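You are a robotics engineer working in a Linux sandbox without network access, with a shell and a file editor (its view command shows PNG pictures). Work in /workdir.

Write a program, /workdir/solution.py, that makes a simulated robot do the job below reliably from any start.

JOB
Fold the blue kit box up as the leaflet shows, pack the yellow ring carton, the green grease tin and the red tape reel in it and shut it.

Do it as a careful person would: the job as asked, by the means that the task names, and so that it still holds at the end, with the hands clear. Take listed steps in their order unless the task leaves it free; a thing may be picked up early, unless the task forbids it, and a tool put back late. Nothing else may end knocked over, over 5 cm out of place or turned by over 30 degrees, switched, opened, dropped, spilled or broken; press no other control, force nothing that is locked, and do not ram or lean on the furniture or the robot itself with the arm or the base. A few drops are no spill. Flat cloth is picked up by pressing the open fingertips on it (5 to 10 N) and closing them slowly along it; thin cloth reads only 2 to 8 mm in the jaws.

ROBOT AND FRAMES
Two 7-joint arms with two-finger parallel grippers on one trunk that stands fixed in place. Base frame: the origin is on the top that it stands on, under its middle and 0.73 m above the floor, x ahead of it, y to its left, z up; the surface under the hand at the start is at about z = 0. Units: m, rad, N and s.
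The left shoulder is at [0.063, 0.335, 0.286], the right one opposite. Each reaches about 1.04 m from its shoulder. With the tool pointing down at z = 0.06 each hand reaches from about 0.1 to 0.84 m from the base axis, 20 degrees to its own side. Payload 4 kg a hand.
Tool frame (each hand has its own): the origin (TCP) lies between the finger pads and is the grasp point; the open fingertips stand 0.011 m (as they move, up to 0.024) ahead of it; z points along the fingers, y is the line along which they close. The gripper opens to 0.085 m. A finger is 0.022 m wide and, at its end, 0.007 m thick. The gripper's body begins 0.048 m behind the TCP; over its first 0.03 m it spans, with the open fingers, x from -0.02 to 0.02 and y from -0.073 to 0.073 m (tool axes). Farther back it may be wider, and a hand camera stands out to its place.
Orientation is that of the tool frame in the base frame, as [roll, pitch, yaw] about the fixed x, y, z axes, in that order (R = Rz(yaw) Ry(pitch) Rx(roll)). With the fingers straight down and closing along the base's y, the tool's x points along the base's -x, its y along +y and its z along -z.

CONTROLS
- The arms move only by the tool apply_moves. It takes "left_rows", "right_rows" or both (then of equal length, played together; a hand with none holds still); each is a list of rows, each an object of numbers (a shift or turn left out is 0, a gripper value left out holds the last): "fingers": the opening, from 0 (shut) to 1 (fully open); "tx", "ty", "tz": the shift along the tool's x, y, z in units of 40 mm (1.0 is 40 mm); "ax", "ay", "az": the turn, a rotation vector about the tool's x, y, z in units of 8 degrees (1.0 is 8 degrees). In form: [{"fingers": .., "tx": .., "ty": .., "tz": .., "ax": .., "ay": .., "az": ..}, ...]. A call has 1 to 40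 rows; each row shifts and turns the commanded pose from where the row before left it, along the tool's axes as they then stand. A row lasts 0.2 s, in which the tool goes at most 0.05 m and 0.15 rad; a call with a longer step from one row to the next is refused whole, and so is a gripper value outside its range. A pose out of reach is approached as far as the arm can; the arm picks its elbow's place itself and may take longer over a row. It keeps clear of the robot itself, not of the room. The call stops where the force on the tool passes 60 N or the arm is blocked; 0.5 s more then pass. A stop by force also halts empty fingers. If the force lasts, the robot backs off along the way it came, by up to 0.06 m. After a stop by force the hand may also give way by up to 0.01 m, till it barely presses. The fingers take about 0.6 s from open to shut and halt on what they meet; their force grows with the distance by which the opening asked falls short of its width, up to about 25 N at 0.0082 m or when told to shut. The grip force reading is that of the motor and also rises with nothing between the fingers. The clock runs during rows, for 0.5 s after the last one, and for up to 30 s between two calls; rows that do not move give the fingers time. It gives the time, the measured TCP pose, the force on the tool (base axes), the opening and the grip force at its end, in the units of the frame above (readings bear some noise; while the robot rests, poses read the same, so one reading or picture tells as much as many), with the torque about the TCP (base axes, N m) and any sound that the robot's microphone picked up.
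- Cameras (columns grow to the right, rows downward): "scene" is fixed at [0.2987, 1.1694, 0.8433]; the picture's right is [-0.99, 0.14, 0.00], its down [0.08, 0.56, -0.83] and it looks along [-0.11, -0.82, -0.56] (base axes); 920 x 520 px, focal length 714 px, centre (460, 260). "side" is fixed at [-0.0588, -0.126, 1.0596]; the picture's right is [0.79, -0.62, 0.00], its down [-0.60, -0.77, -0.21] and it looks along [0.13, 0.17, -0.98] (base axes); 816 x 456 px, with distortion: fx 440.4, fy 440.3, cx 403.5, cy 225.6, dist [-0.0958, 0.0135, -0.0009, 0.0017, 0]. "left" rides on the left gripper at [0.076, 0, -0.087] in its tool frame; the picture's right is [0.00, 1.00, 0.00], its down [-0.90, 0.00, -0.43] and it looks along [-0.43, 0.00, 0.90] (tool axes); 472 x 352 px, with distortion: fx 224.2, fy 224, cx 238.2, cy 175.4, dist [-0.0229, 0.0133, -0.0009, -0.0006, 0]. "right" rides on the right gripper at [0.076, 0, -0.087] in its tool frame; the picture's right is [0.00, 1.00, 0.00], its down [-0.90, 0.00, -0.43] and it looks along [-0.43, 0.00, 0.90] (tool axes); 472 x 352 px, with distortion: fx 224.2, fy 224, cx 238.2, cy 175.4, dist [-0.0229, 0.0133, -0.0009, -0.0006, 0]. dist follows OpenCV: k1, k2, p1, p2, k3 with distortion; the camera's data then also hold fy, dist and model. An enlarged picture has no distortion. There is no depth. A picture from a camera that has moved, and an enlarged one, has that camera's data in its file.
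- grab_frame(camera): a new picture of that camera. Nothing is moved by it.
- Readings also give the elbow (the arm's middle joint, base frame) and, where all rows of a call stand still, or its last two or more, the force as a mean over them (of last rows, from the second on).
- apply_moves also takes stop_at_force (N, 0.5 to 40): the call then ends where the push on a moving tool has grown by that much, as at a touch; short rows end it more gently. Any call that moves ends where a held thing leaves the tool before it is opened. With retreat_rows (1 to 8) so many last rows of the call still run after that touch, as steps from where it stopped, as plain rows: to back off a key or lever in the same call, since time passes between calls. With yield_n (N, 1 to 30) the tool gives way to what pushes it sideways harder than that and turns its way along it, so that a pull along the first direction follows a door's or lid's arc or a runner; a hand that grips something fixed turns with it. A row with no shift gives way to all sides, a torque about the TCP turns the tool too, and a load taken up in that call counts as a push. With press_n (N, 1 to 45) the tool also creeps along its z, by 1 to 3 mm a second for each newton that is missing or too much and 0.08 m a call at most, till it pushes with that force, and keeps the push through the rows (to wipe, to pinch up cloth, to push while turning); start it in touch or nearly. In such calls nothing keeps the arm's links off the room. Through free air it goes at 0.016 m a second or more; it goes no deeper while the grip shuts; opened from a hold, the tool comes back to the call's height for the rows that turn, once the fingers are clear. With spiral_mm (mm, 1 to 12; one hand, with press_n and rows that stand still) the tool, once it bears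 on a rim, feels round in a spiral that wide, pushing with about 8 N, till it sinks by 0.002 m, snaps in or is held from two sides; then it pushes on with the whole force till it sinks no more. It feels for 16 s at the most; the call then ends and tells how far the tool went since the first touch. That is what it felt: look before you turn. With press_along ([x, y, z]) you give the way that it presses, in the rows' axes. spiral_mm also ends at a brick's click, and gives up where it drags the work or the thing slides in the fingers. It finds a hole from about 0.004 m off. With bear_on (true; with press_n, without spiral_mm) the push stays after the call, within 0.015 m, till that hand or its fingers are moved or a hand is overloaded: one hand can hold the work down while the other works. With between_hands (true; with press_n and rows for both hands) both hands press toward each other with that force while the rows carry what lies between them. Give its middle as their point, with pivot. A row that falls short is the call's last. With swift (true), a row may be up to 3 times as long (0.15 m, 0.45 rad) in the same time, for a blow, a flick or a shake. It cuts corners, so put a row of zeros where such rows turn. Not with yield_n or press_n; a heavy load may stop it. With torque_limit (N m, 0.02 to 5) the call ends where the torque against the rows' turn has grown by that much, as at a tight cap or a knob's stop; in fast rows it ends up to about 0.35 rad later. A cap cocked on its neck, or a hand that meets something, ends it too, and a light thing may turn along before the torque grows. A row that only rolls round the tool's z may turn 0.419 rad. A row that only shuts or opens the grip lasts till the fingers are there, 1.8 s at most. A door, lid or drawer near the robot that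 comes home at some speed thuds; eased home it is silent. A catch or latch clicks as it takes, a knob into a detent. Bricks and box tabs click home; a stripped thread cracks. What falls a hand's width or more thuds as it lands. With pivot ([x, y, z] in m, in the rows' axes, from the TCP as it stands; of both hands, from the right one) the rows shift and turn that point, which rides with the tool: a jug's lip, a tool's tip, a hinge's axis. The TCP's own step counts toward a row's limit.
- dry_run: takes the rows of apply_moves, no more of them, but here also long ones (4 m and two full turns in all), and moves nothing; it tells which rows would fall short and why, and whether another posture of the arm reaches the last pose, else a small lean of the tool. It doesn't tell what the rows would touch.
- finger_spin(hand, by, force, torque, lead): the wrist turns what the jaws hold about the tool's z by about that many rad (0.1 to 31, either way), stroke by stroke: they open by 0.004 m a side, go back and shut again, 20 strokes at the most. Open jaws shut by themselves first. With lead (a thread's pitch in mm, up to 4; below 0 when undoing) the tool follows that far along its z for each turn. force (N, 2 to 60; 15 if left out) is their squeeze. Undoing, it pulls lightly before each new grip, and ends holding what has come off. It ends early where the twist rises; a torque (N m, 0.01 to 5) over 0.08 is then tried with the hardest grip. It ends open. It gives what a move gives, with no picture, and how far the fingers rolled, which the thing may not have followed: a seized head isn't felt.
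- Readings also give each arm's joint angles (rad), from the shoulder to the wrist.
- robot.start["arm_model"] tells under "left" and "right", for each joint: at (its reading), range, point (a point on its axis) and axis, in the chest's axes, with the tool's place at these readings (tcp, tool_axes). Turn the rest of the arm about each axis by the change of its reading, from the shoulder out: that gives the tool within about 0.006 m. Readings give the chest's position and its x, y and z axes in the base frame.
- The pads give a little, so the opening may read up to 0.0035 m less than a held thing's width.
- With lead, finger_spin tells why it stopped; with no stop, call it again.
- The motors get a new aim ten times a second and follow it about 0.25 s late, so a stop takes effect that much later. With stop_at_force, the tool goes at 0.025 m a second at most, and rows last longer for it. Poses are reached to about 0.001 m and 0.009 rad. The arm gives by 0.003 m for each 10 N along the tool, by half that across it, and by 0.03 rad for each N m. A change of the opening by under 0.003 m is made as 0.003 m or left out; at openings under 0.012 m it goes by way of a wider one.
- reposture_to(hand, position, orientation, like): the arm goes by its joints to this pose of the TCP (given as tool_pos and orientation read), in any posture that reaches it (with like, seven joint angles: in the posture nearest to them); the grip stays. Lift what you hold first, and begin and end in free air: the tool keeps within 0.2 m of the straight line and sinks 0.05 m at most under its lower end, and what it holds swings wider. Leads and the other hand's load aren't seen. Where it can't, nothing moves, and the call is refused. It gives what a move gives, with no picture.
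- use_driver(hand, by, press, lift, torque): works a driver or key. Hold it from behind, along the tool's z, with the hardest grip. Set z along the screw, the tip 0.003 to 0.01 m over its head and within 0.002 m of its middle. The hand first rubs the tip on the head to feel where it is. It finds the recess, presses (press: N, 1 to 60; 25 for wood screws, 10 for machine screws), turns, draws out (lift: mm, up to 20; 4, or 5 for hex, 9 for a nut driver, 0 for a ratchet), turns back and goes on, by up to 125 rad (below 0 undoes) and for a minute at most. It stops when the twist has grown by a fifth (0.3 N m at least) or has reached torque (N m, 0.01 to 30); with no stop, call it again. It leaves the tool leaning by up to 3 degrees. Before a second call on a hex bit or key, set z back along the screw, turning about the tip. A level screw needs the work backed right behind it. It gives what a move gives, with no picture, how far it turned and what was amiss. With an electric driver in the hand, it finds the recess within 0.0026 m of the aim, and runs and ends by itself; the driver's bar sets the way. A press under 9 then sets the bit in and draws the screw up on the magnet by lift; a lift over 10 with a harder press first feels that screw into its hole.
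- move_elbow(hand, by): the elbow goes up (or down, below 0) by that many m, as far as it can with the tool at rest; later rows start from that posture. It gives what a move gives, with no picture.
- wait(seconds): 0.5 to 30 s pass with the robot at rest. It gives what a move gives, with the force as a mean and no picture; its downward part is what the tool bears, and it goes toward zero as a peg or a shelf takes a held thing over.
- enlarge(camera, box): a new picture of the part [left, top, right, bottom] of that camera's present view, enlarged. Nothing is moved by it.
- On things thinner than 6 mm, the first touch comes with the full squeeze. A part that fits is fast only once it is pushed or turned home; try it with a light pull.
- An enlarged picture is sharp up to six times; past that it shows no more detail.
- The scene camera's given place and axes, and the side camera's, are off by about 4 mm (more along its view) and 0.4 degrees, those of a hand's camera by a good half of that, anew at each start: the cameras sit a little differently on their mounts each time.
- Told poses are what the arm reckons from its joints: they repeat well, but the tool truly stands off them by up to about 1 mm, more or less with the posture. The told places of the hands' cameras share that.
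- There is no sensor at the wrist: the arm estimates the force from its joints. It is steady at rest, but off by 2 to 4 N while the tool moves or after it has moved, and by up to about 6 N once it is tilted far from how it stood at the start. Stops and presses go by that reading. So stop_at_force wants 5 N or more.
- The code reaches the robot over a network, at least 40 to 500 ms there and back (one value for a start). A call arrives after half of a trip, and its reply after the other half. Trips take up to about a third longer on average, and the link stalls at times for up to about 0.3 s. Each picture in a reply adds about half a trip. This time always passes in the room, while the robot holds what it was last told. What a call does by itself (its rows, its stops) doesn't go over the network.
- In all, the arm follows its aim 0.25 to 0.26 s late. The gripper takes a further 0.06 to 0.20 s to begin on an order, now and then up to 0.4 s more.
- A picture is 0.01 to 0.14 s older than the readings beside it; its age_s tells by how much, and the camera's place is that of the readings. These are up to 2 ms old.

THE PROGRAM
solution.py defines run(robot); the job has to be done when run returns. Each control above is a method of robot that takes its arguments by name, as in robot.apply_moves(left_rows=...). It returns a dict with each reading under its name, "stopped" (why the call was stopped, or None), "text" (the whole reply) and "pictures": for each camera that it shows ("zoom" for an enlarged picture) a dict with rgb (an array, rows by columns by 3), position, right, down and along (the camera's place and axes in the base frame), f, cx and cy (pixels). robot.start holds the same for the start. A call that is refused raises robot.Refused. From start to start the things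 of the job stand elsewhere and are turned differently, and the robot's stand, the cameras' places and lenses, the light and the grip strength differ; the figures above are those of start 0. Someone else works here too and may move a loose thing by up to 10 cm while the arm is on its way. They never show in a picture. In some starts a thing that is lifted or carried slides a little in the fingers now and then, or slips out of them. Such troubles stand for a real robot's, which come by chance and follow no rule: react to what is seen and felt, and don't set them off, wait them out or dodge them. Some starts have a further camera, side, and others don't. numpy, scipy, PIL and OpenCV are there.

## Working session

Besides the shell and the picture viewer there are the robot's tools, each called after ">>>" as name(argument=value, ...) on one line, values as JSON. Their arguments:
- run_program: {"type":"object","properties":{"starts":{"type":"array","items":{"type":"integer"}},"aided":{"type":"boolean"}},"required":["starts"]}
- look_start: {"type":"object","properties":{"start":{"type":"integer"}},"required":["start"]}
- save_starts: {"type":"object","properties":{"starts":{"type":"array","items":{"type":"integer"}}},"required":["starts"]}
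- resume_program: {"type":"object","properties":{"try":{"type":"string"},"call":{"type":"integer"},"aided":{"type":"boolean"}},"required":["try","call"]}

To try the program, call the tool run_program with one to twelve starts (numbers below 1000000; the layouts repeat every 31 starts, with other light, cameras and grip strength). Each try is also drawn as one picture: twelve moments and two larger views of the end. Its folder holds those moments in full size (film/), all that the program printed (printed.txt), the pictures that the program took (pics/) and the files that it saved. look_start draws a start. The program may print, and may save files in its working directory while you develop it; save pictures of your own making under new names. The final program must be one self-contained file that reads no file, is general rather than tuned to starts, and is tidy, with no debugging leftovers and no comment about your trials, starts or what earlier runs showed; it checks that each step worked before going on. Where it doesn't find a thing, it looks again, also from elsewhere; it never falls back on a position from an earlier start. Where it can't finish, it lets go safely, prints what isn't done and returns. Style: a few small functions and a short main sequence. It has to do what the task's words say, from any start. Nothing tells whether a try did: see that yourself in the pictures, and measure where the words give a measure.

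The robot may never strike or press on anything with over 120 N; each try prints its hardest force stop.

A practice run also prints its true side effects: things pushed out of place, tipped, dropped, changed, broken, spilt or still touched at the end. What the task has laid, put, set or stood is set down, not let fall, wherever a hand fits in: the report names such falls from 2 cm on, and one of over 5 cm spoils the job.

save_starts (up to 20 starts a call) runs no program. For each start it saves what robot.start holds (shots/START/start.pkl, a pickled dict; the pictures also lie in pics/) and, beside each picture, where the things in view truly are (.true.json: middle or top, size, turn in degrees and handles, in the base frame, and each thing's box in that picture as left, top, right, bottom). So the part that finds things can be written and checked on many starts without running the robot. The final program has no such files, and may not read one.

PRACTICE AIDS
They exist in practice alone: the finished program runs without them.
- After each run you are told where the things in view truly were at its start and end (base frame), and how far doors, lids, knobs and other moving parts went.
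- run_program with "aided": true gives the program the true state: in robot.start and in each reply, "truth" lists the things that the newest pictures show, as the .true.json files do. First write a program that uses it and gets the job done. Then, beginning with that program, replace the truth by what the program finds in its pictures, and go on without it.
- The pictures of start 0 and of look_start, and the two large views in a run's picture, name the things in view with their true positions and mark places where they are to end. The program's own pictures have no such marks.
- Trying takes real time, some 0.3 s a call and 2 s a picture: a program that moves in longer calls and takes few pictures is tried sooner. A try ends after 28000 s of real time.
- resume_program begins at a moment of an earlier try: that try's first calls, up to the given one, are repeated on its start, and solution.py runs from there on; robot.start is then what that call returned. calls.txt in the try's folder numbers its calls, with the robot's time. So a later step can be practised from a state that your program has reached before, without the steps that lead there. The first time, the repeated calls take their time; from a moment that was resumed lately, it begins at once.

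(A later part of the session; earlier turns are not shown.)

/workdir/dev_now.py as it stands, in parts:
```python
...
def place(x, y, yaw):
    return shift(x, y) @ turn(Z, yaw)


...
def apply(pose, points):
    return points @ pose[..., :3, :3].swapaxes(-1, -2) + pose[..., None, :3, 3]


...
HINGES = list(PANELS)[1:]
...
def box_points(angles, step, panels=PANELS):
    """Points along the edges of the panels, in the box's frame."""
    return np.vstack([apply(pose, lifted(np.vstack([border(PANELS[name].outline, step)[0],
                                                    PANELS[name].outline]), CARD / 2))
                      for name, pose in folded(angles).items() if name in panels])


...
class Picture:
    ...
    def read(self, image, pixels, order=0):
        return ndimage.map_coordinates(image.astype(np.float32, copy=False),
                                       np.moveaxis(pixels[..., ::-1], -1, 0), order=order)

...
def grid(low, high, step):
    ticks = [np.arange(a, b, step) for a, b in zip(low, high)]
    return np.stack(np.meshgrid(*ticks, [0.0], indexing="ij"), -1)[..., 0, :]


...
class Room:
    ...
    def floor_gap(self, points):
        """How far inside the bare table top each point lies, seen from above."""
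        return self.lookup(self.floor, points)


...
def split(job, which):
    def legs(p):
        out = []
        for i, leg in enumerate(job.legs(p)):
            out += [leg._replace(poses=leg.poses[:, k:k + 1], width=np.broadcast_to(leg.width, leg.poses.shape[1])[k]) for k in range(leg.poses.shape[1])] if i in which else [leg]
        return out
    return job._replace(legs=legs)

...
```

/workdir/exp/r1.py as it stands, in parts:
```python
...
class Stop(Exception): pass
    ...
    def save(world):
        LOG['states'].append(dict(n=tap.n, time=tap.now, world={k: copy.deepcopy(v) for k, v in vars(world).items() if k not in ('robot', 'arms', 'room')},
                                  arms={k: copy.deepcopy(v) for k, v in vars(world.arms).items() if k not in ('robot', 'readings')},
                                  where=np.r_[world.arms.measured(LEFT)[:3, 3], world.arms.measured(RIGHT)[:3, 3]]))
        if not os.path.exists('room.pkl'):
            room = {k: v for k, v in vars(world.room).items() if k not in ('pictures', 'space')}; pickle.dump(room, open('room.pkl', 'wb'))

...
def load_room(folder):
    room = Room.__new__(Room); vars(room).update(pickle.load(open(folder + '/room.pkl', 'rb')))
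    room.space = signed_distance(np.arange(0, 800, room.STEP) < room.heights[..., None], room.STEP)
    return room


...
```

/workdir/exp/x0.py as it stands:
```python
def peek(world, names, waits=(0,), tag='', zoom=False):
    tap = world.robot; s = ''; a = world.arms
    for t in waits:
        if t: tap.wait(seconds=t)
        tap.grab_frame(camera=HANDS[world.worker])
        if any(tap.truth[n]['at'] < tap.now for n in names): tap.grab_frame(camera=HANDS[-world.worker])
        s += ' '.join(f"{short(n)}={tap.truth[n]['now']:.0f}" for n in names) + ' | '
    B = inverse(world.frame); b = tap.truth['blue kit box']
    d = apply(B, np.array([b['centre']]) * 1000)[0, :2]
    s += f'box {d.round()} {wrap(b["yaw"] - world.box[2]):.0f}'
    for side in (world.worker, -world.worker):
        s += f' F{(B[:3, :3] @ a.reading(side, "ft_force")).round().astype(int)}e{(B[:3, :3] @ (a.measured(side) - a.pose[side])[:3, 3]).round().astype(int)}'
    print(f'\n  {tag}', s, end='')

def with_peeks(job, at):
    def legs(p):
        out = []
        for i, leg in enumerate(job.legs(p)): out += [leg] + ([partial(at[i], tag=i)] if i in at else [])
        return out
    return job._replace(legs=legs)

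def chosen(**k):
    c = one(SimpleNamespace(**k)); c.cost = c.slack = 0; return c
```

```bash
cd /workdir; n=0; for d in runs/*_start*; do [ -f $d/pics/000_scene.png ] && [ ! -f $d/pics/000_side.png ] && echo "no side: $d"; done | head; ls runs | sed 's/.*start//' | sort -un | wc -l; ./mk2 exp/r1.py exp/x0.py exp/x6.py && cp solution.py dev_now.py && cat > lf4.py <<'EOF'
exec(open('lf2.py').read().split("if __name__")[0])
def show(room,box,items):
    pts=grid((-400,-900),(800,900),5); h=room.heights.ravel()
    cells=room.into[:,:3]@pts.reshape(-1,3).T+room.into[:,3:]+.5
    H=room.heights[np.clip(cells[0].astype(int),0,189),np.clip(cells[1].astype(int),0,219)].reshape(pts.shape[:2]); F=room.floor_gap(pts)
    im=np.zeros(H.shape+(3,),np.uint8); im[F>0]=(200,170,120); im[H>0]=np.c_[np.clip(H[H>0],0,255),0*H[H>0]+60,0*H[H>0]+60]; im[H>1000]=(90,90,90)
    for p in apply(place(*box[:3]),box_points(dict(zip(HINGES,box[3:])),8)): im[int((p[0]+400)/5),int((p[1]+900)/5)]=(0,0,255)
    for it in items.values(): cv2.circle(im,(int((it[1]+900)/5),int((it[0]+400)/5)),4,(0,200,0),-1)
    return cv2.resize(im[::-1,::-1],None,fx=2,fy=2,interpolation=cv2.INTER_NEAREST)
tiles=[]
for f in sys.argv[1:]:
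    L=pickle.load(open(f'runs/{f}/log.pkl','rb')); w=L['states'][0]['world']
    tiles.append(show(load_room('runs/'+f),w['box'],w['items']))
Image.fromarray(np.hstack(tiles)).save('m.png')
EOF
ls -d runs/*_start{26,57,88,119,150,181,212,243} 2>/dev/null | tr '\n' ' '; python lf4.py 130_start243 125_start181
```

```text
120
runs/051_start26 runs/054_start26 runs/100_start88 runs/125_start181 runs/130_start243 
```

View /workdir/m.png

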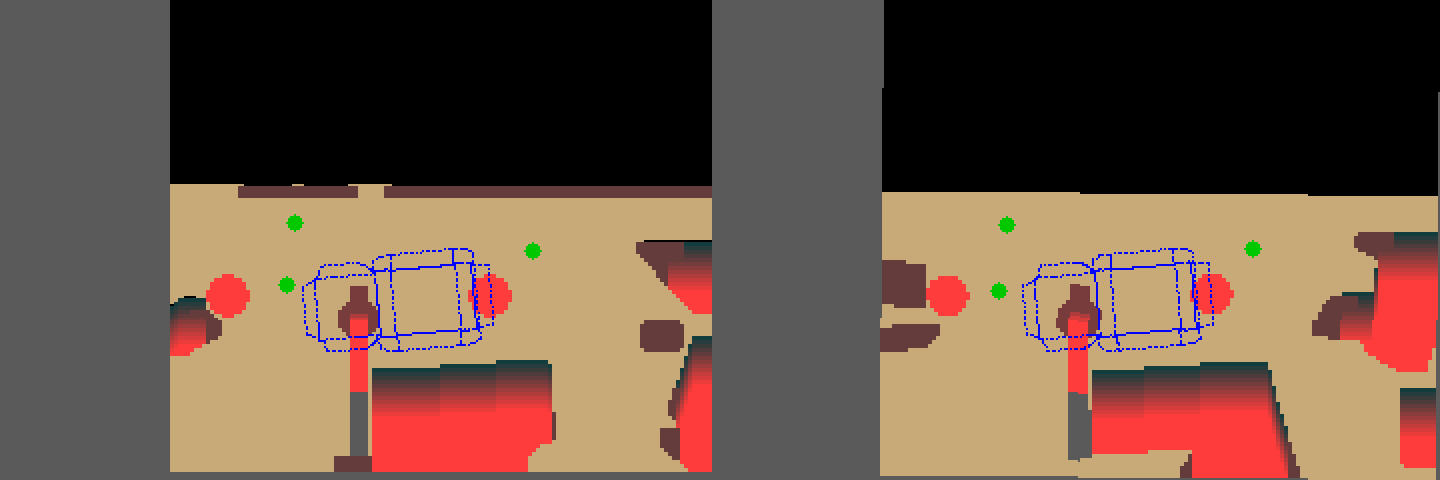

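```bash
cd /workdir && cp -r src src_bak10 && wc -l src/*.py && cat src/b_vision.py
```

```text
   328 src/a_geom.py
   430 src/b_vision.py
   523 src/c_motion.py
   430 src/d_jobs.py
    25 src/dev.py
   380 src/e_main.py
  2116 total


# ---------------------------------------------------------------- pictures

class Picture:
    """An undistorted picture, sorted by colour, with the place of its camera."""

    def __init__(self, camera, data, mount, robot_balls):
        self.camera, self.robot_balls = camera, robot_balls
        self.told = shift(*np.multiply(data["position"], 1000))
        axes = np.transpose([data["right"], data["down"], data["along"]])
        self.told[:3, :3] = Rotation.from_matrix(axes).as_matrix()
        self.pose = self.told @ mount
        self.focal = np.array([data["f"], data.get("fy", data["f"])])
        self.centre = np.array([data["cx"], data["cy"]]) - 0.5
        lens = np.eye(3)
        lens[:2, :2], lens[:2, 2] = np.diag(self.focal), self.centre
        rgb = cv2.undistort(np.ascontiguousarray(data["rgb"]), lens,
                            np.array(data.get("dist", np.zeros(5)), float)).astype(np.float32)
        self.size, self.rgb = np.array(rgb.shape[1::-1]), cv2.GaussianBlur(rgb, (0, 0), 0.8)
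        self.sort_colours()

    def sort_colours(self):
        """The wood of the table serves as the white balance."""
        logs = np.log(self.rgb + 8)
        red, blue = logs[..., 0] - logs[..., 1], logs[..., 2] - logs[..., 1]
        wood = (red - blue > 0.5) & (abs(red + 0.7 * blue) < 0.3)
        cast = 0.07, -0.11
        if wood.mean() > 0.05:
            wood &= red - blue > np.median((red - blue)[wood])
            cast = np.median(red[wood]) - 0.255, np.median(blue[wood]) + 0.37
        red, blue = red - cast[0], blue - cast[1]
        warmth, tint, lit = red - blue, red + 0.69 * blue, logs.max(-1) > 4
        self.colours = {"blue": warmth < -0.42,
                        "wood": (warmth > 0.28) & (abs(tint) < 0.12) & lit,
                        "surely wood": (warmth > 0.45) & (abs(tint) < 0.12) & lit,
                        "yellow": (tint < -0.13) & (red > -0.1) & (blue < -0.22) & lit,
                        "green": (red < -0.2) & (blue < 0.05),
                        "red": (red > 0.35) & (tint > 0.28) & lit,
                        "glare": (logs.min(-1) > 5) & (warmth < 0.25)}
        self.coolness = -warmth

    @property
    def eye(self):
        return self.pose[:3, 3]

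    def project(self, points, pose=None):
        """Pixels of points; those behind the camera land far outside the picture."""
        local = apply(inverse(self.pose if pose is None else pose), points)
        return local[..., :2] / np.maximum(local[..., 2:], 1e-3) * self.focal + self.centre

    def rays(self, pixels):
        rays = lifted((pixels - self.centre) / self.focal, 1) @ self.pose[:3, :3].T
        return rays / length(rays)[:, None]

    def holds(self, pixels, margin=0):
        return ((pixels >= margin) & (pixels <= self.size - 1 - margin)).all(-1)

    def read(self, image, pixels, order=0):
        return ndimage.map_coordinates(image.astype(np.float32, copy=False),
                                       np.moveaxis(pixels[..., ::-1], -1, 0), order=order)

    def hidden(self, points):
        """Whether the robot stands between the camera and each point."""
        middles, radii = self.robot_balls
        middles, points = middles - self.eye, points - self.eye
        rays = points / length(points)[:, None]
        along = rays @ middles.T
        covered = (middles ** 2).sum(-1) - along ** 2 < (radii + 1) ** 2
        linkage = (self.camera in HANDS.values()) & (rays @ self.pose[:3, :3] @ (0, 1, -0.33) > 0)
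        return linkage | (covered & (along > 0) & (length(middles) > radii + 5)
                          & (along < length(points)[:, None])).any(-1)

    @cached_property
    def votes(self):
        """Rays that miss the robot, each with a vote for (1) or against (-1) blue card."""
        pixels = grid((2, 2), self.size - 2, 2.5).reshape(-1, 3)[:, :2]
        pixels = pixels[~self.hidden(self.eye + 600 * self.rays(pixels))]
        return self.rays(pixels), np.clip(4 * self.read(self.coolness, pixels, 1) - 1, -1, 1)


def from_above(pictures, colour, points):
    """Whether any picture shows this colour at each of the points."""
    return np.any([picture.read(picture.colours[colour], picture.project(points))
                   for picture in pictures], 0)


def grid(low, high, step):
    ticks = [np.arange(a, b, step) for a, b in zip(low, high)]
    return np.stack(np.meshgrid(*ticks, [0.0], indexing="ij"), -1)[..., 0, :]


# ---------------------------------------------------------------- finding the box

Fit = namedtuple("Fit", "values share hits misses")


def prisms():
    """Each panel, and each tab, as (panel, outline, bounding planes, which faces are blue)."""
    shapes = [(name, panel.outline) for name, panel in PANELS.items()]
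    shapes += [("inner wall", [(x, -166.5), (x + 34, -166.5), (x + 34, -163.5), (x, -163.5)])
               for x in (-62, 28)]
    for name, outline in shapes:
        middles, ways = border(outline, 1000)
        normals = ways[:, ::-1] * (1, -1)
        planes = np.r_[np.c_[lifted(normals, 0), -(normals * middles).sum(1)],
                       [(0, 0, -1, 0), (0, 0, 1, -CARD)]]
        joined = [any(cv2.pointPolygonTest(np.float32(other), tuple(point), False) > 0
                      for _, other in shapes) for point in middles + 0.5 * normals]
        yield name, outline, planes, np.array(joined + [True, True])


PRISMS = list(prisms())


def cast_rays(origin, rays, poses, behind=(np.inf, False)):
    """How far each ray goes until it meets one of the panels in poses, and whether it is blue there."""
    depth, blue = (np.full(len(rays), value) for value in behind)
    rays = np.ascontiguousarray(rays.T, np.float32)
    for name, _, planes, blue_faces in PRISMS:
        if name in poses:
            planes = planes @ inverse(poses[name])
            rate = np.float32(planes[:, :3]) @ rays + np.float32(1e-12)
            reach = np.float32(-planes[:, :3] @ origin - planes[:, 3])[:, None] / rate
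            entry = np.where(rate < 0, reach, 0)
            first = entry.max(0)
            hit = first < np.minimum(np.where(rate > 0, reach, np.inf).min(0), depth)
            depth[hit], blue[hit] = first[hit], blue_faces[entry[:, hit].argmax(0)]
    return depth, blue


def edge_marks():
    """Points on the edges of both faces of the flat blank: panel, point and direction."""
    marks = [(list(PANELS).index(name), *point, z, *way, 0) for name, outline, _, _ in PRISMS
             for point, way in zip(*border(outline, 5)) for z in (0, CARD)]
    marks = np.array(marks)
    return marks[:, 0].astype(int), marks[:, 1:4], marks[:, 4:]


MARK_PANEL, MARK_POINT, MARK_WAY = edge_marks()


def box_state(values):
    """Panel poses in the room from x, y, yaw and the hinge angles."""
    values = np.moveaxis(values, -1, 0)
    return {name: place(*values[:3]) @ pose
            for name, pose in folded(dict(zip(HINGES, values[3:]))).items()}


def marks_at(poses, marks, ahead=0):
    stack = np.stack(list(poses.values()), -3)[..., MARK_PANEL[marks], :, :]
    return apply(stack, (MARK_POINT + ahead * MARK_WAY)[marks, None])[..., 0, :]


def blue_borders(picture, poses):
    """The marks at which blue should end in the picture: index, pixel and outward normal."""
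    marks = np.arange(len(MARK_PANEL))
    points = marks_at(poses, marks)
    marks = marks[picture.holds(picture.project(points), 5) & ~picture.hidden(points)]
    pixels, eye = picture.project(points[marks]), picture.eye
    normals = (picture.project(marks_at(poses, marks, 1)) - pixels)[:, ::-1] * (1, -1)
    normals /= length(normals)[:, None] + 1e-9
    depths, blue = zip(*(cast_rays(eye, picture.rays(pixels + s * normals), poses) for s in (-.2, .2, -2, 2)))
    seen = ((blue[0] != blue[1]) & (blue[0] == blue[2]) & (blue[1] == blue[3])
            & (np.minimum(*depths[:2]) > length(points[marks] - eye) - 4))
    return marks[seen], pixels[seen], (normals * np.where(blue[0], 1, -1)[:, None])[seen]


def border_offsets(picture, pixels, normals, reach):
    """How many pixels farther out the blue really ends; NaN where it doesn't within reach."""
    def along(image, steps):
        return picture.read(image, pixels[:, None] + steps[..., None] * normals[:, None], 1)

    steps = np.arange(-reach - 1, reach + 1.1, 0.5)
    blue = along(picture.coolness, steps) > 0.25
    ends = np.where(blue[:, :-1] & ~blue[:, 1:], steps[1:], 99)
    steps = np.take_along_axis(ends, abs(ends).argmin(1)[:, None], 1) + np.arange(-2.5, 2.6, 0.5)
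    change = sum(np.diff(along(picture.rgb[..., channel], steps)) ** 2 for channel in (0, 2)) + 1e-6
    offsets = np.average(steps[:, 1:] - 0.25, 1, change)
    return np.where(abs(offsets) < reach, offsets, np.nan)


def agreement(pictures, values):
    """For each expected bit of border: its panel, and whether the pictures show it there."""
    poses, panels, found = box_state(values), [], []
    for picture in pictures:
        marks, pixels, normals = blue_borders(picture, poses)
        panels.append(MARK_PANEL[marks])
        found.append(np.isfinite(border_offsets(picture, pixels, normals, 2.5)))
    return np.concatenate(panels), np.concatenate(found)


def mount_pose(values):
    x, y, z, a, b, c = np.moveaxis(values, -1, 0)
    return shift(x, y, z) @ turn(X, a) @ turn(Y, b) @ turn(Z, c)


def fit_borders(pictures, values, doubt, cameras=()):
    """Fit the box's values, each within its doubt, and the mounts of the named cameras."""
    count = len(values)
    prior = np.r_[values, np.zeros(6 * len(cameras))]
    doubt = np.r_[doubt, [2.5, 2.5, 2.5, 0.3, 0.3, 0.3] * len(cameras)]
    values = prior.copy()
    for reach in (9, 7, 5, 3, 2, 2):
        nudged = values + 0.01 * np.r_[np.zeros((1, len(values))), np.eye(len(values))]
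        poses = box_state(nudged[:, :count])
        matrix, vector = np.diag(doubt ** -2.0), (prior - values) / doubt ** 2
        for picture in pictures:
            eyes = picture.pose[None]
            if picture.camera in cameras:
                at = count + 6 * cameras.index(picture.camera)
                eyes = picture.told @ mount_pose(nudged[:, at:at + 6])
                picture.pose = eyes[0]
            marks, pixels, normals = blue_borders(picture, {name: p[0] for name, p in poses.items()})
            offsets = border_offsets(picture, pixels, normals, reach)
            slopes = ((picture.project(marks_at(poses, marks), eyes)[1:] - pixels) * normals).sum(-1) / 0.01
            weights = np.nan_to_num(0.5 / (1 + (3 * offsets / reach) ** 2))
            matrix += (slopes * weights) @ slopes.T
            vector += slopes @ (weights * np.nan_to_num(offsets))
        values += np.linalg.solve(matrix, vector)
    return values[:count], dict(zip(cameras, mount_pose(values[count:].reshape(-1, 6))))


def rough_place(pictures, values, reach, twist):
    """The place, within reach and twist of values, at which the box covers most blue."""
    faces = []
    for name, pose in folded(dict(zip(HINGES, values[3:]))).items():
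        points = grid(BOUNDS[name][0, :2] + 4, BOUNDS[name][1, :2], 22).reshape(-1, 3)
        faces.append(apply(pose, points + (0, 0, CARD)))
    faces = np.vstack(faces)
    blues = [cv2.GaussianBlur(np.float32(p.colours["blue"]) - 1.5 * np.float32(p.colours["wood"]),
                              (0, 0), 2) for p in pictures]

    def cost(p):
        points = apply(place(p.x, p.y, p.yaw)[:, 0], faces)
        votes = sum(picture.read(blue, picture.project(points)) for picture, blue in zip(pictures, blues))
        return -np.clip(votes, -1.5, 1).mean(-1)

    x, y, yaw = values[:3]
    best, _ = search(cost, {"x": (x - reach, x + reach), "y": (y - reach, y + reach),
                            "yaw": (yaw - twist, yaw + twist)}, islands=32, rounds=20)
    return np.r_[best.x, best.y, best.yaw, values[3:]]


def with_angles(values, angles):
    return np.r_[values[:3], list({**dict(zip(HINGES, values[3:])), **angles}.values())]


def rough_angles(pictures, values, hinges):
    """The values with the angles of these hinges at which the box covers most blue."""
    def part(angles, moving):
        poses = box_state(with_angles(values, dict(zip(hinges, angles))))
        return {name: pose for name, pose in poses.items() if (name in carried_by(hinges)) == moving}

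    def cost(angles):
        poses = part(angles, True)
        return 0.4 * abs(angles - now).sum() - sum(
            picture.votes[1][cast_rays(picture.eye, picture.votes[0], poses, rest)[1]].sum()
            for picture, rest in zip(pictures, rests))

    now = np.array([values[3 + HINGES.index(name)] for name in hinges])
    rests = [cast_rays(picture.eye, picture.votes[0], part(now, False)) for picture in pictures]
    best, _ = search(lambda p: np.apply_along_axis(cost, 1, np.hstack(list(vars(p).values()))),
                     {name: (-55 * (name in EARS), 112) for name in hinges}, islands=min(2 * len(hinges), 6),
                     rounds=10, size=15, guess=dict(zip(hinges, now)))
    return with_angles(values, vars(best))


def fit_box(pictures, values, unsure=()):
    """The box's values close to these, the share of its borders that agree, and each panel's tally."""
    doubt = [6 if name in unsure else 3 if abs(angle) > 3 else 0.3 for name, angle in zip(HINGES, values[3:])]
    values, _ = fit_borders(pictures, values, np.r_[8, 8, 3, doubt])
    panels, found = agreement(pictures, values)
    return Fit(values, found.sum() / (len(found) + 15),
               *(dict(zip(PANELS, np.bincount(panels[which], minlength=len(PANELS)))) for which in (found, ~found)))


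def fit_lid(pictures, values):
    """The best fit of the box with its lid shut, ajar, sprung back or lying back."""
    def blue_covered(fit):
        poses = box_state(fit.values)
        return sum(picture.votes[1][cast_rays(picture.eye, picture.votes[0], poses)[1]].sum() for picture in pictures)

    stands = (87, 93, 86), (86, 80, 70), (82, 67, 50), (82, 67, 20), (51, 44, 55), (25, 3, 54)
    guesses = [rough_place(pictures, with_angles(values, dict(zip(LID, stand))), 30, 8) for stand in stands]
    return max((fit_box(pictures, guess, LID) for guess in guesses), key=blue_covered)


# ---------------------------------------------------------------- finding the items

Sighting = namedtuple("Sighting", "x y yaw doubt")
COMPASS = np.c_[cos(np.arange(0, 360, 10)), sin(np.arange(0, 360, 10))]


def fit_item(picture, name, pixels):
    """The place at which the item's outline fits round these pixels, which may leave out its sides."""
    def misfit(values):
        *spot, blur = values
        top, foot = ((picture.project(apply(place(*spot), rim)) @ COMPASS.T).max(0) + blur for rim in rims)
        return np.r_[np.clip(extent, top, np.maximum(top, foot)) - extent, 1.5 * blur] * scale

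    rims = item_rim(name, ITEM_HEIGHT + 1), item_rim(name, 1)
    extent = (pixels @ COMPASS.T).max(0)
    ray = picture.rays(pixels.mean(0)[None])[0]
    distance = (picture.eye[Z] - ITEM_HEIGHT) / max(-ray[Z], 0.05)
    scale = distance / picture.focal[0]
    if not 500 < len(pixels) * scale ** 2 < 15000:
        return None
    fit = min((least_squares(misfit, [*(picture.eye + distance * ray)[:2], yaw, 0], loss="soft_l1", max_nfev=25)
               for yaw in ([0] if ITEMS[name].round else [0, 60, 120])), key=lambda f: f.cost)
    outline = apply(place(*fit.x[:3]), np.vstack(rims))
    unseen = np.mean(~picture.holds(picture.project(outline), 3) | picture.hidden(outline))
    coarseness = max(abs(fit.x[3]), 1) * scale / max(-ray[Z], 0.05)
    return Sighting(*fit.x[:3], 3 * np.abs(fit.fun).mean() + coarseness + 20 * unseen)


def sightings(pictures, name):
    """Everything of the item's colour and about its shape, surest first. Glare may whiten it."""
    found = []
    for picture in pictures:
        colour = picture.colours[ITEMS[name].colour]
        for mask in (colour, colour | picture.colours["glare"]):
            count, labels = cv2.connectedComponents(cv2.morphologyEx(np.uint8(mask), cv2.MORPH_CLOSE, np.ones((5, 5))))
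            found += [fit_item(picture, name, np.argwhere(labels == label)[:, ::-1])
                      for label in range(1, count) if colour[labels == label].sum() > 40]
    return sorted({s for s in found if s and s.doubt < 35}, key=lambda s: s.doubt)


# ---------------------------------------------------------------- the room

def signed_distance(solid, step):
    outside, inside = ndimage.distance_transform_edt(~solid), ndimage.distance_transform_edt(solid)
    return np.float32(step * np.where(solid, 0.5 - inside, outside - 0.5))


class Room:
    """The table, the walls at its back and ends, and whatever stands on it for good."""
    STEP = 10
    STAND_HEIGHT, STAND_SLOPE, CLUTTER_HEIGHT = 275, 1.96, 100

    def __init__(self, pictures, box, items):
        self.pictures, self.box = pictures, box
        self.find_table()
        self.low = np.array([-950.0, -1100.0, 0.0])
        cells = grid(self.low[:2], (950, 1100), self.STEP)
        points = apply(self.frame, cells)
        on_table = self.on_table(points)
        trunk = self.trunk_heights(points, 0)
        bare = self.seen_bare(points) | self.under_blank(points, 15) | (self.trunk_heights(points, 25) > 0)
        for item in items:
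            bare |= length(points[..., :2] - item[:2]) < 60
        taken = ndimage.binary_opening(on_table & ~bare, np.ones((3, 3)))
        heights = np.maximum(self.clutter_heights(taken), trunk)
        heights[(cells[..., 0] > self.extent[1, 0]) | (cells[..., 1] < self.extent[0, 1])
                | (cells[..., 1] > self.extent[1, 1])] = 2000
        self.heights = heights
        self.space = signed_distance(np.arange(0, 800, self.STEP) < heights[..., None], self.STEP)
        self.floor = signed_distance(taken | ~on_table, self.STEP)[..., None]
        self.into = (inverse(self.frame @ shift(*self.low))[:3] / self.STEP).astype(np.float32)
        self.not_bare = points[::4, ::4][taken[::4, ::4]]

    def seen_bare(self, points):
        """Where the pictures show wood. At its borders the hand cameras, being nearer, have the last word."""
        close = [picture for picture in self.pictures if picture.camera in HANDS.values()]
        wood = from_above(self.pictures, "wood", points)
        doubtful = wood & ~ndimage.binary_erosion(wood, np.ones((5, 5))) & ~from_above(close, "wood", points)
        spots = points[doubtful]
        wood[doubtful] = ~np.any([picture.holds(picture.project(spots), 5) & ~picture.hidden(spots)
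                                  & (length(spots - picture.eye) < 650) for picture in close], 0)
        return wood

    def unknown(self, middle, reach):
        """Points of the table top, within reach of middle, that no picture has shown to be bare."""
        return self.not_bare[length(self.not_bare - middle) < reach]

    def on_table(self, points):
        points = apply(inverse(self.frame), points)[..., :2]
        return ((points > self.extent[0]) & (points < self.extent[1])).all(-1)

    def under_blank(self, points, margin):
        x, y, _ = np.moveaxis(apply(inverse(self.box), points), -1, 0)
        return (abs(x) < np.interp(y, (-165, -128, 124, 255, 304), (76, 120, 120, 108, 60)) + margin) & (
            abs(y - 69) < 235 + margin)

    @staticmethod
    def trunk_heights(points, margin):
        """The arms' feet and the mast between them, which leans back."""
        x, y = points[..., 0], abs(points[..., 1])
        return np.select([(x < 15 + margin) & (x > -350) & (y < 28 + margin),
                          np.hypot(x - 60, y - 330) < 52 + margin,
                          (np.hypot(x, y) < 54 + margin) | (abs(x) < 88 + margin) & (y < 28 + margin)],
                         [215 - 4.2 * x, 330, 120])

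    def find_table(self):
        """frame has its x across the table toward the back wall; extent is the table in it."""
        points = grid((-900, -1100), (1100, 1100), self.STEP)
        wood = ndimage.binary_opening(from_above(self.pictures, "surely wood", points), np.ones((4, 4)))
        labels, _ = ndimage.label(wood)
        wood &= np.bincount(labels.ravel())[labels] > 150
        ways = np.arange(0, 180, 0.5)
        across = points[wood][:, :2] @ np.array([cos(ways), sin(ways)])
        way = ways[np.ptp(np.percentile(across, (0.5, 99.5), axis=0), axis=0).argmin()]
        print_on_leaflet = from_above(self.pictures, "blue", points) & ~self.under_blank(points, 30)
        offsets = apply(turn(Z, -way), points[print_on_leaflet] - self.box[:3, 3])
        self.frame = turn(Z, way + 180 * (np.sign(offsets[abs(offsets[:, 1]) < 500, 0]).sum() < 0))
        feet = apply(inverse(self.frame), np.array([shoulder(side)[:3, 3] for side in HANDS]))[:, :2]
        known = np.r_[apply(inverse(self.frame), points[wood])[:, :2], feet + (60, 135), feet - (0, 135)]
        self.extent = np.array([known.min(0), known.max(0)]) + [[-5], [5]]

    def clutter_heights(self, taken):
        """What reaches far back is a leaflet's stand, which slopes away; the rest is low."""
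        runs, _ = ndimage.label(taken, [[0, 1, 0]] * 3)
        rows = np.indices(taken.shape)[0]
        behind = rows - ndimage.minimum(rows, runs, np.arange(runs.max() + 1))[runs]
        slope = np.minimum(self.STAND_SLOPE * self.STEP * (behind + 1), self.STAND_HEIGHT)
        deep = np.bincount(runs.ravel())[runs] * self.STEP > 110
        heights = taken * np.where(deep, slope, self.CLUTTER_HEIGHT)
        return ndimage.grey_dilation(heights, (1, 5))

    def lookup(self, field, points):
        cells = self.into[:, :3] @ points.reshape(-1, 3).T.astype(np.float32) + self.into[:, 3:] + 0.5
        index = np.ravel_multi_index(cells.astype(int), field.shape, mode="clip")
        return field.ravel()[index].reshape(points.shape[:-1])

    def gap(self, points):
        return self.lookup(self.space, points)

    def floor_gap(self, points):
        """How far inside the bare table top each point lies, seen from above."""
        return self.lookup(self.floor, points)
```

```bash
cd /workdir && cat lf4.py lf2.py && cat mk2 && ls exp
```

```text
exec(open('lf2.py').read().split("if __name__")[0])
def show(room,box,items):
    pts=grid((-400,-900),(800,900),5); h=room.heights.ravel()
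    cells=room.into[:,:3]@pts.reshape(-1,3).T+room.into[:,3:]+.5
    H=room.heights[np.clip(cells[0].astype(int),0,189),np.clip(cells[1].astype(int),0,219)].reshape(pts.shape[:2]); F=room.floor_gap(pts)
    im=np.zeros(H.shape+(3,),np.uint8); im[F>0]=(200,170,120); im[H>0]=np.c_[np.clip(H[H>0],0,255),0*H[H>0]+60,0*H[H>0]+60]; im[H>1000]=(90,90,90)
    for p in apply(place(*box[:3]),box_points(dict(zip(HINGES,box[3:])),8)): im[int((p[0]+400)/5),int((p[1]+900)/5)]=(0,0,255)
    for it in items.values(): cv2.circle(im,(int((it[1]+900)/5),int((it[0]+400)/5)),4,(0,200,0),-1)
    return cv2.resize(im[::-1,::-1],None,fx=2,fy=2,interpolation=cv2.INTER_NEAREST)
tiles=[]
for f in sys.argv[1:]:
    L=pickle.load(open(f'runs/{f}/log.pkl','rb')); w=L['states'][0]['world']
    tiles.append(show(load_room('runs/'+f),w['box'],w['items']))
Image.fromarray(np.hstack(tiles)).save('m.png')
exec(open('dev_now.py').read())
import sys
from PIL import Image
exec(open('lf1.py').read().split('class W')[0].split('import sys')[1])
def survey_pics(f):
    L=pickle.load(open(f'runs/{f}/log.pkl','rb')); st=L['states'][0]
    files=sorted(glob.glob(f'runs/{f}/pics/*.png'),key=lambda s:(int(s.split('/')[-1].split('_')[0])))
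    first={p.split('_')[-1][:-4]:p for p in files if '/000_' in p}; rest=[p for p in files if '/000_' not in p]
    out=[]
    for p in L['pics']:
        if p['time']>st['time']: break
        file=first[p['camera']] if p['first'] else rest.pop(0)
        assert p['camera'] in file
        out.append(Picture(p['camera'],dict(p['data'],rgb=np.array(Image.open(file).convert('RGB'))),st['world']['mounts'][p['camera']],p['balls']))
    return out,st['world']
if __name__=='__main__':
  for f,pose in TRUE.items():
    pics,w=survey_pics(f); u,v=np.meshgrid(np.linspace(-190,190,39),np.arange(-40,41,2.),indexing='ij')
    P=apply(place(*pose),np.stack([u,v-96.5,0*u],-1)); s=''
    for p in pics:
        wood=p.read(p.colours['wood'],p.project(P))>0
        seen=wood[:,:8].all(1)
        if seen.sum()>3:
            last=np.array([v[0][np.nonzero(r)[0].max()] for r in wood[seen]]); s+=f' {p.camera[:2]}{seen.sum()}:{np.median(last):.0f}/{last.max():.0f}'
    print(f,s)
#!/bin/sh
cd /workdir; cat src/a_geom.py src/b_vision.py src/c_motion.py $(ls src/d_*.py src/e_*.py 2>/dev/null) src/dev.py "$@" > solution.py
e1.py
e10.py
e11.py
e12.py
e13.py
e14.py
e15.py
e16.py
e17.py
e18.py
e19.py
e2.py
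e20.py
e21.py
e22.py
e23.py
e24.py
e25.py
e26.py
e27.py
e28.py
e29.py
e3.py
e30.py
e31.py
e32.py
e33.py
e34.py
e4.py
e5.py
e6.py
e7.py
e8.py
e9.py
half.py
r1.py
s1.py
w.py
x0.py
x1.py
x10.py
x11.py
x12.py
x2.py
x3.py
x4.py
x5.py
x6.py
x7.py
x8.py
x9.py
y1.py
y2.py
y3.py
z.py
z1.py
z2.py
z3.py
z4.py
z5.py
```

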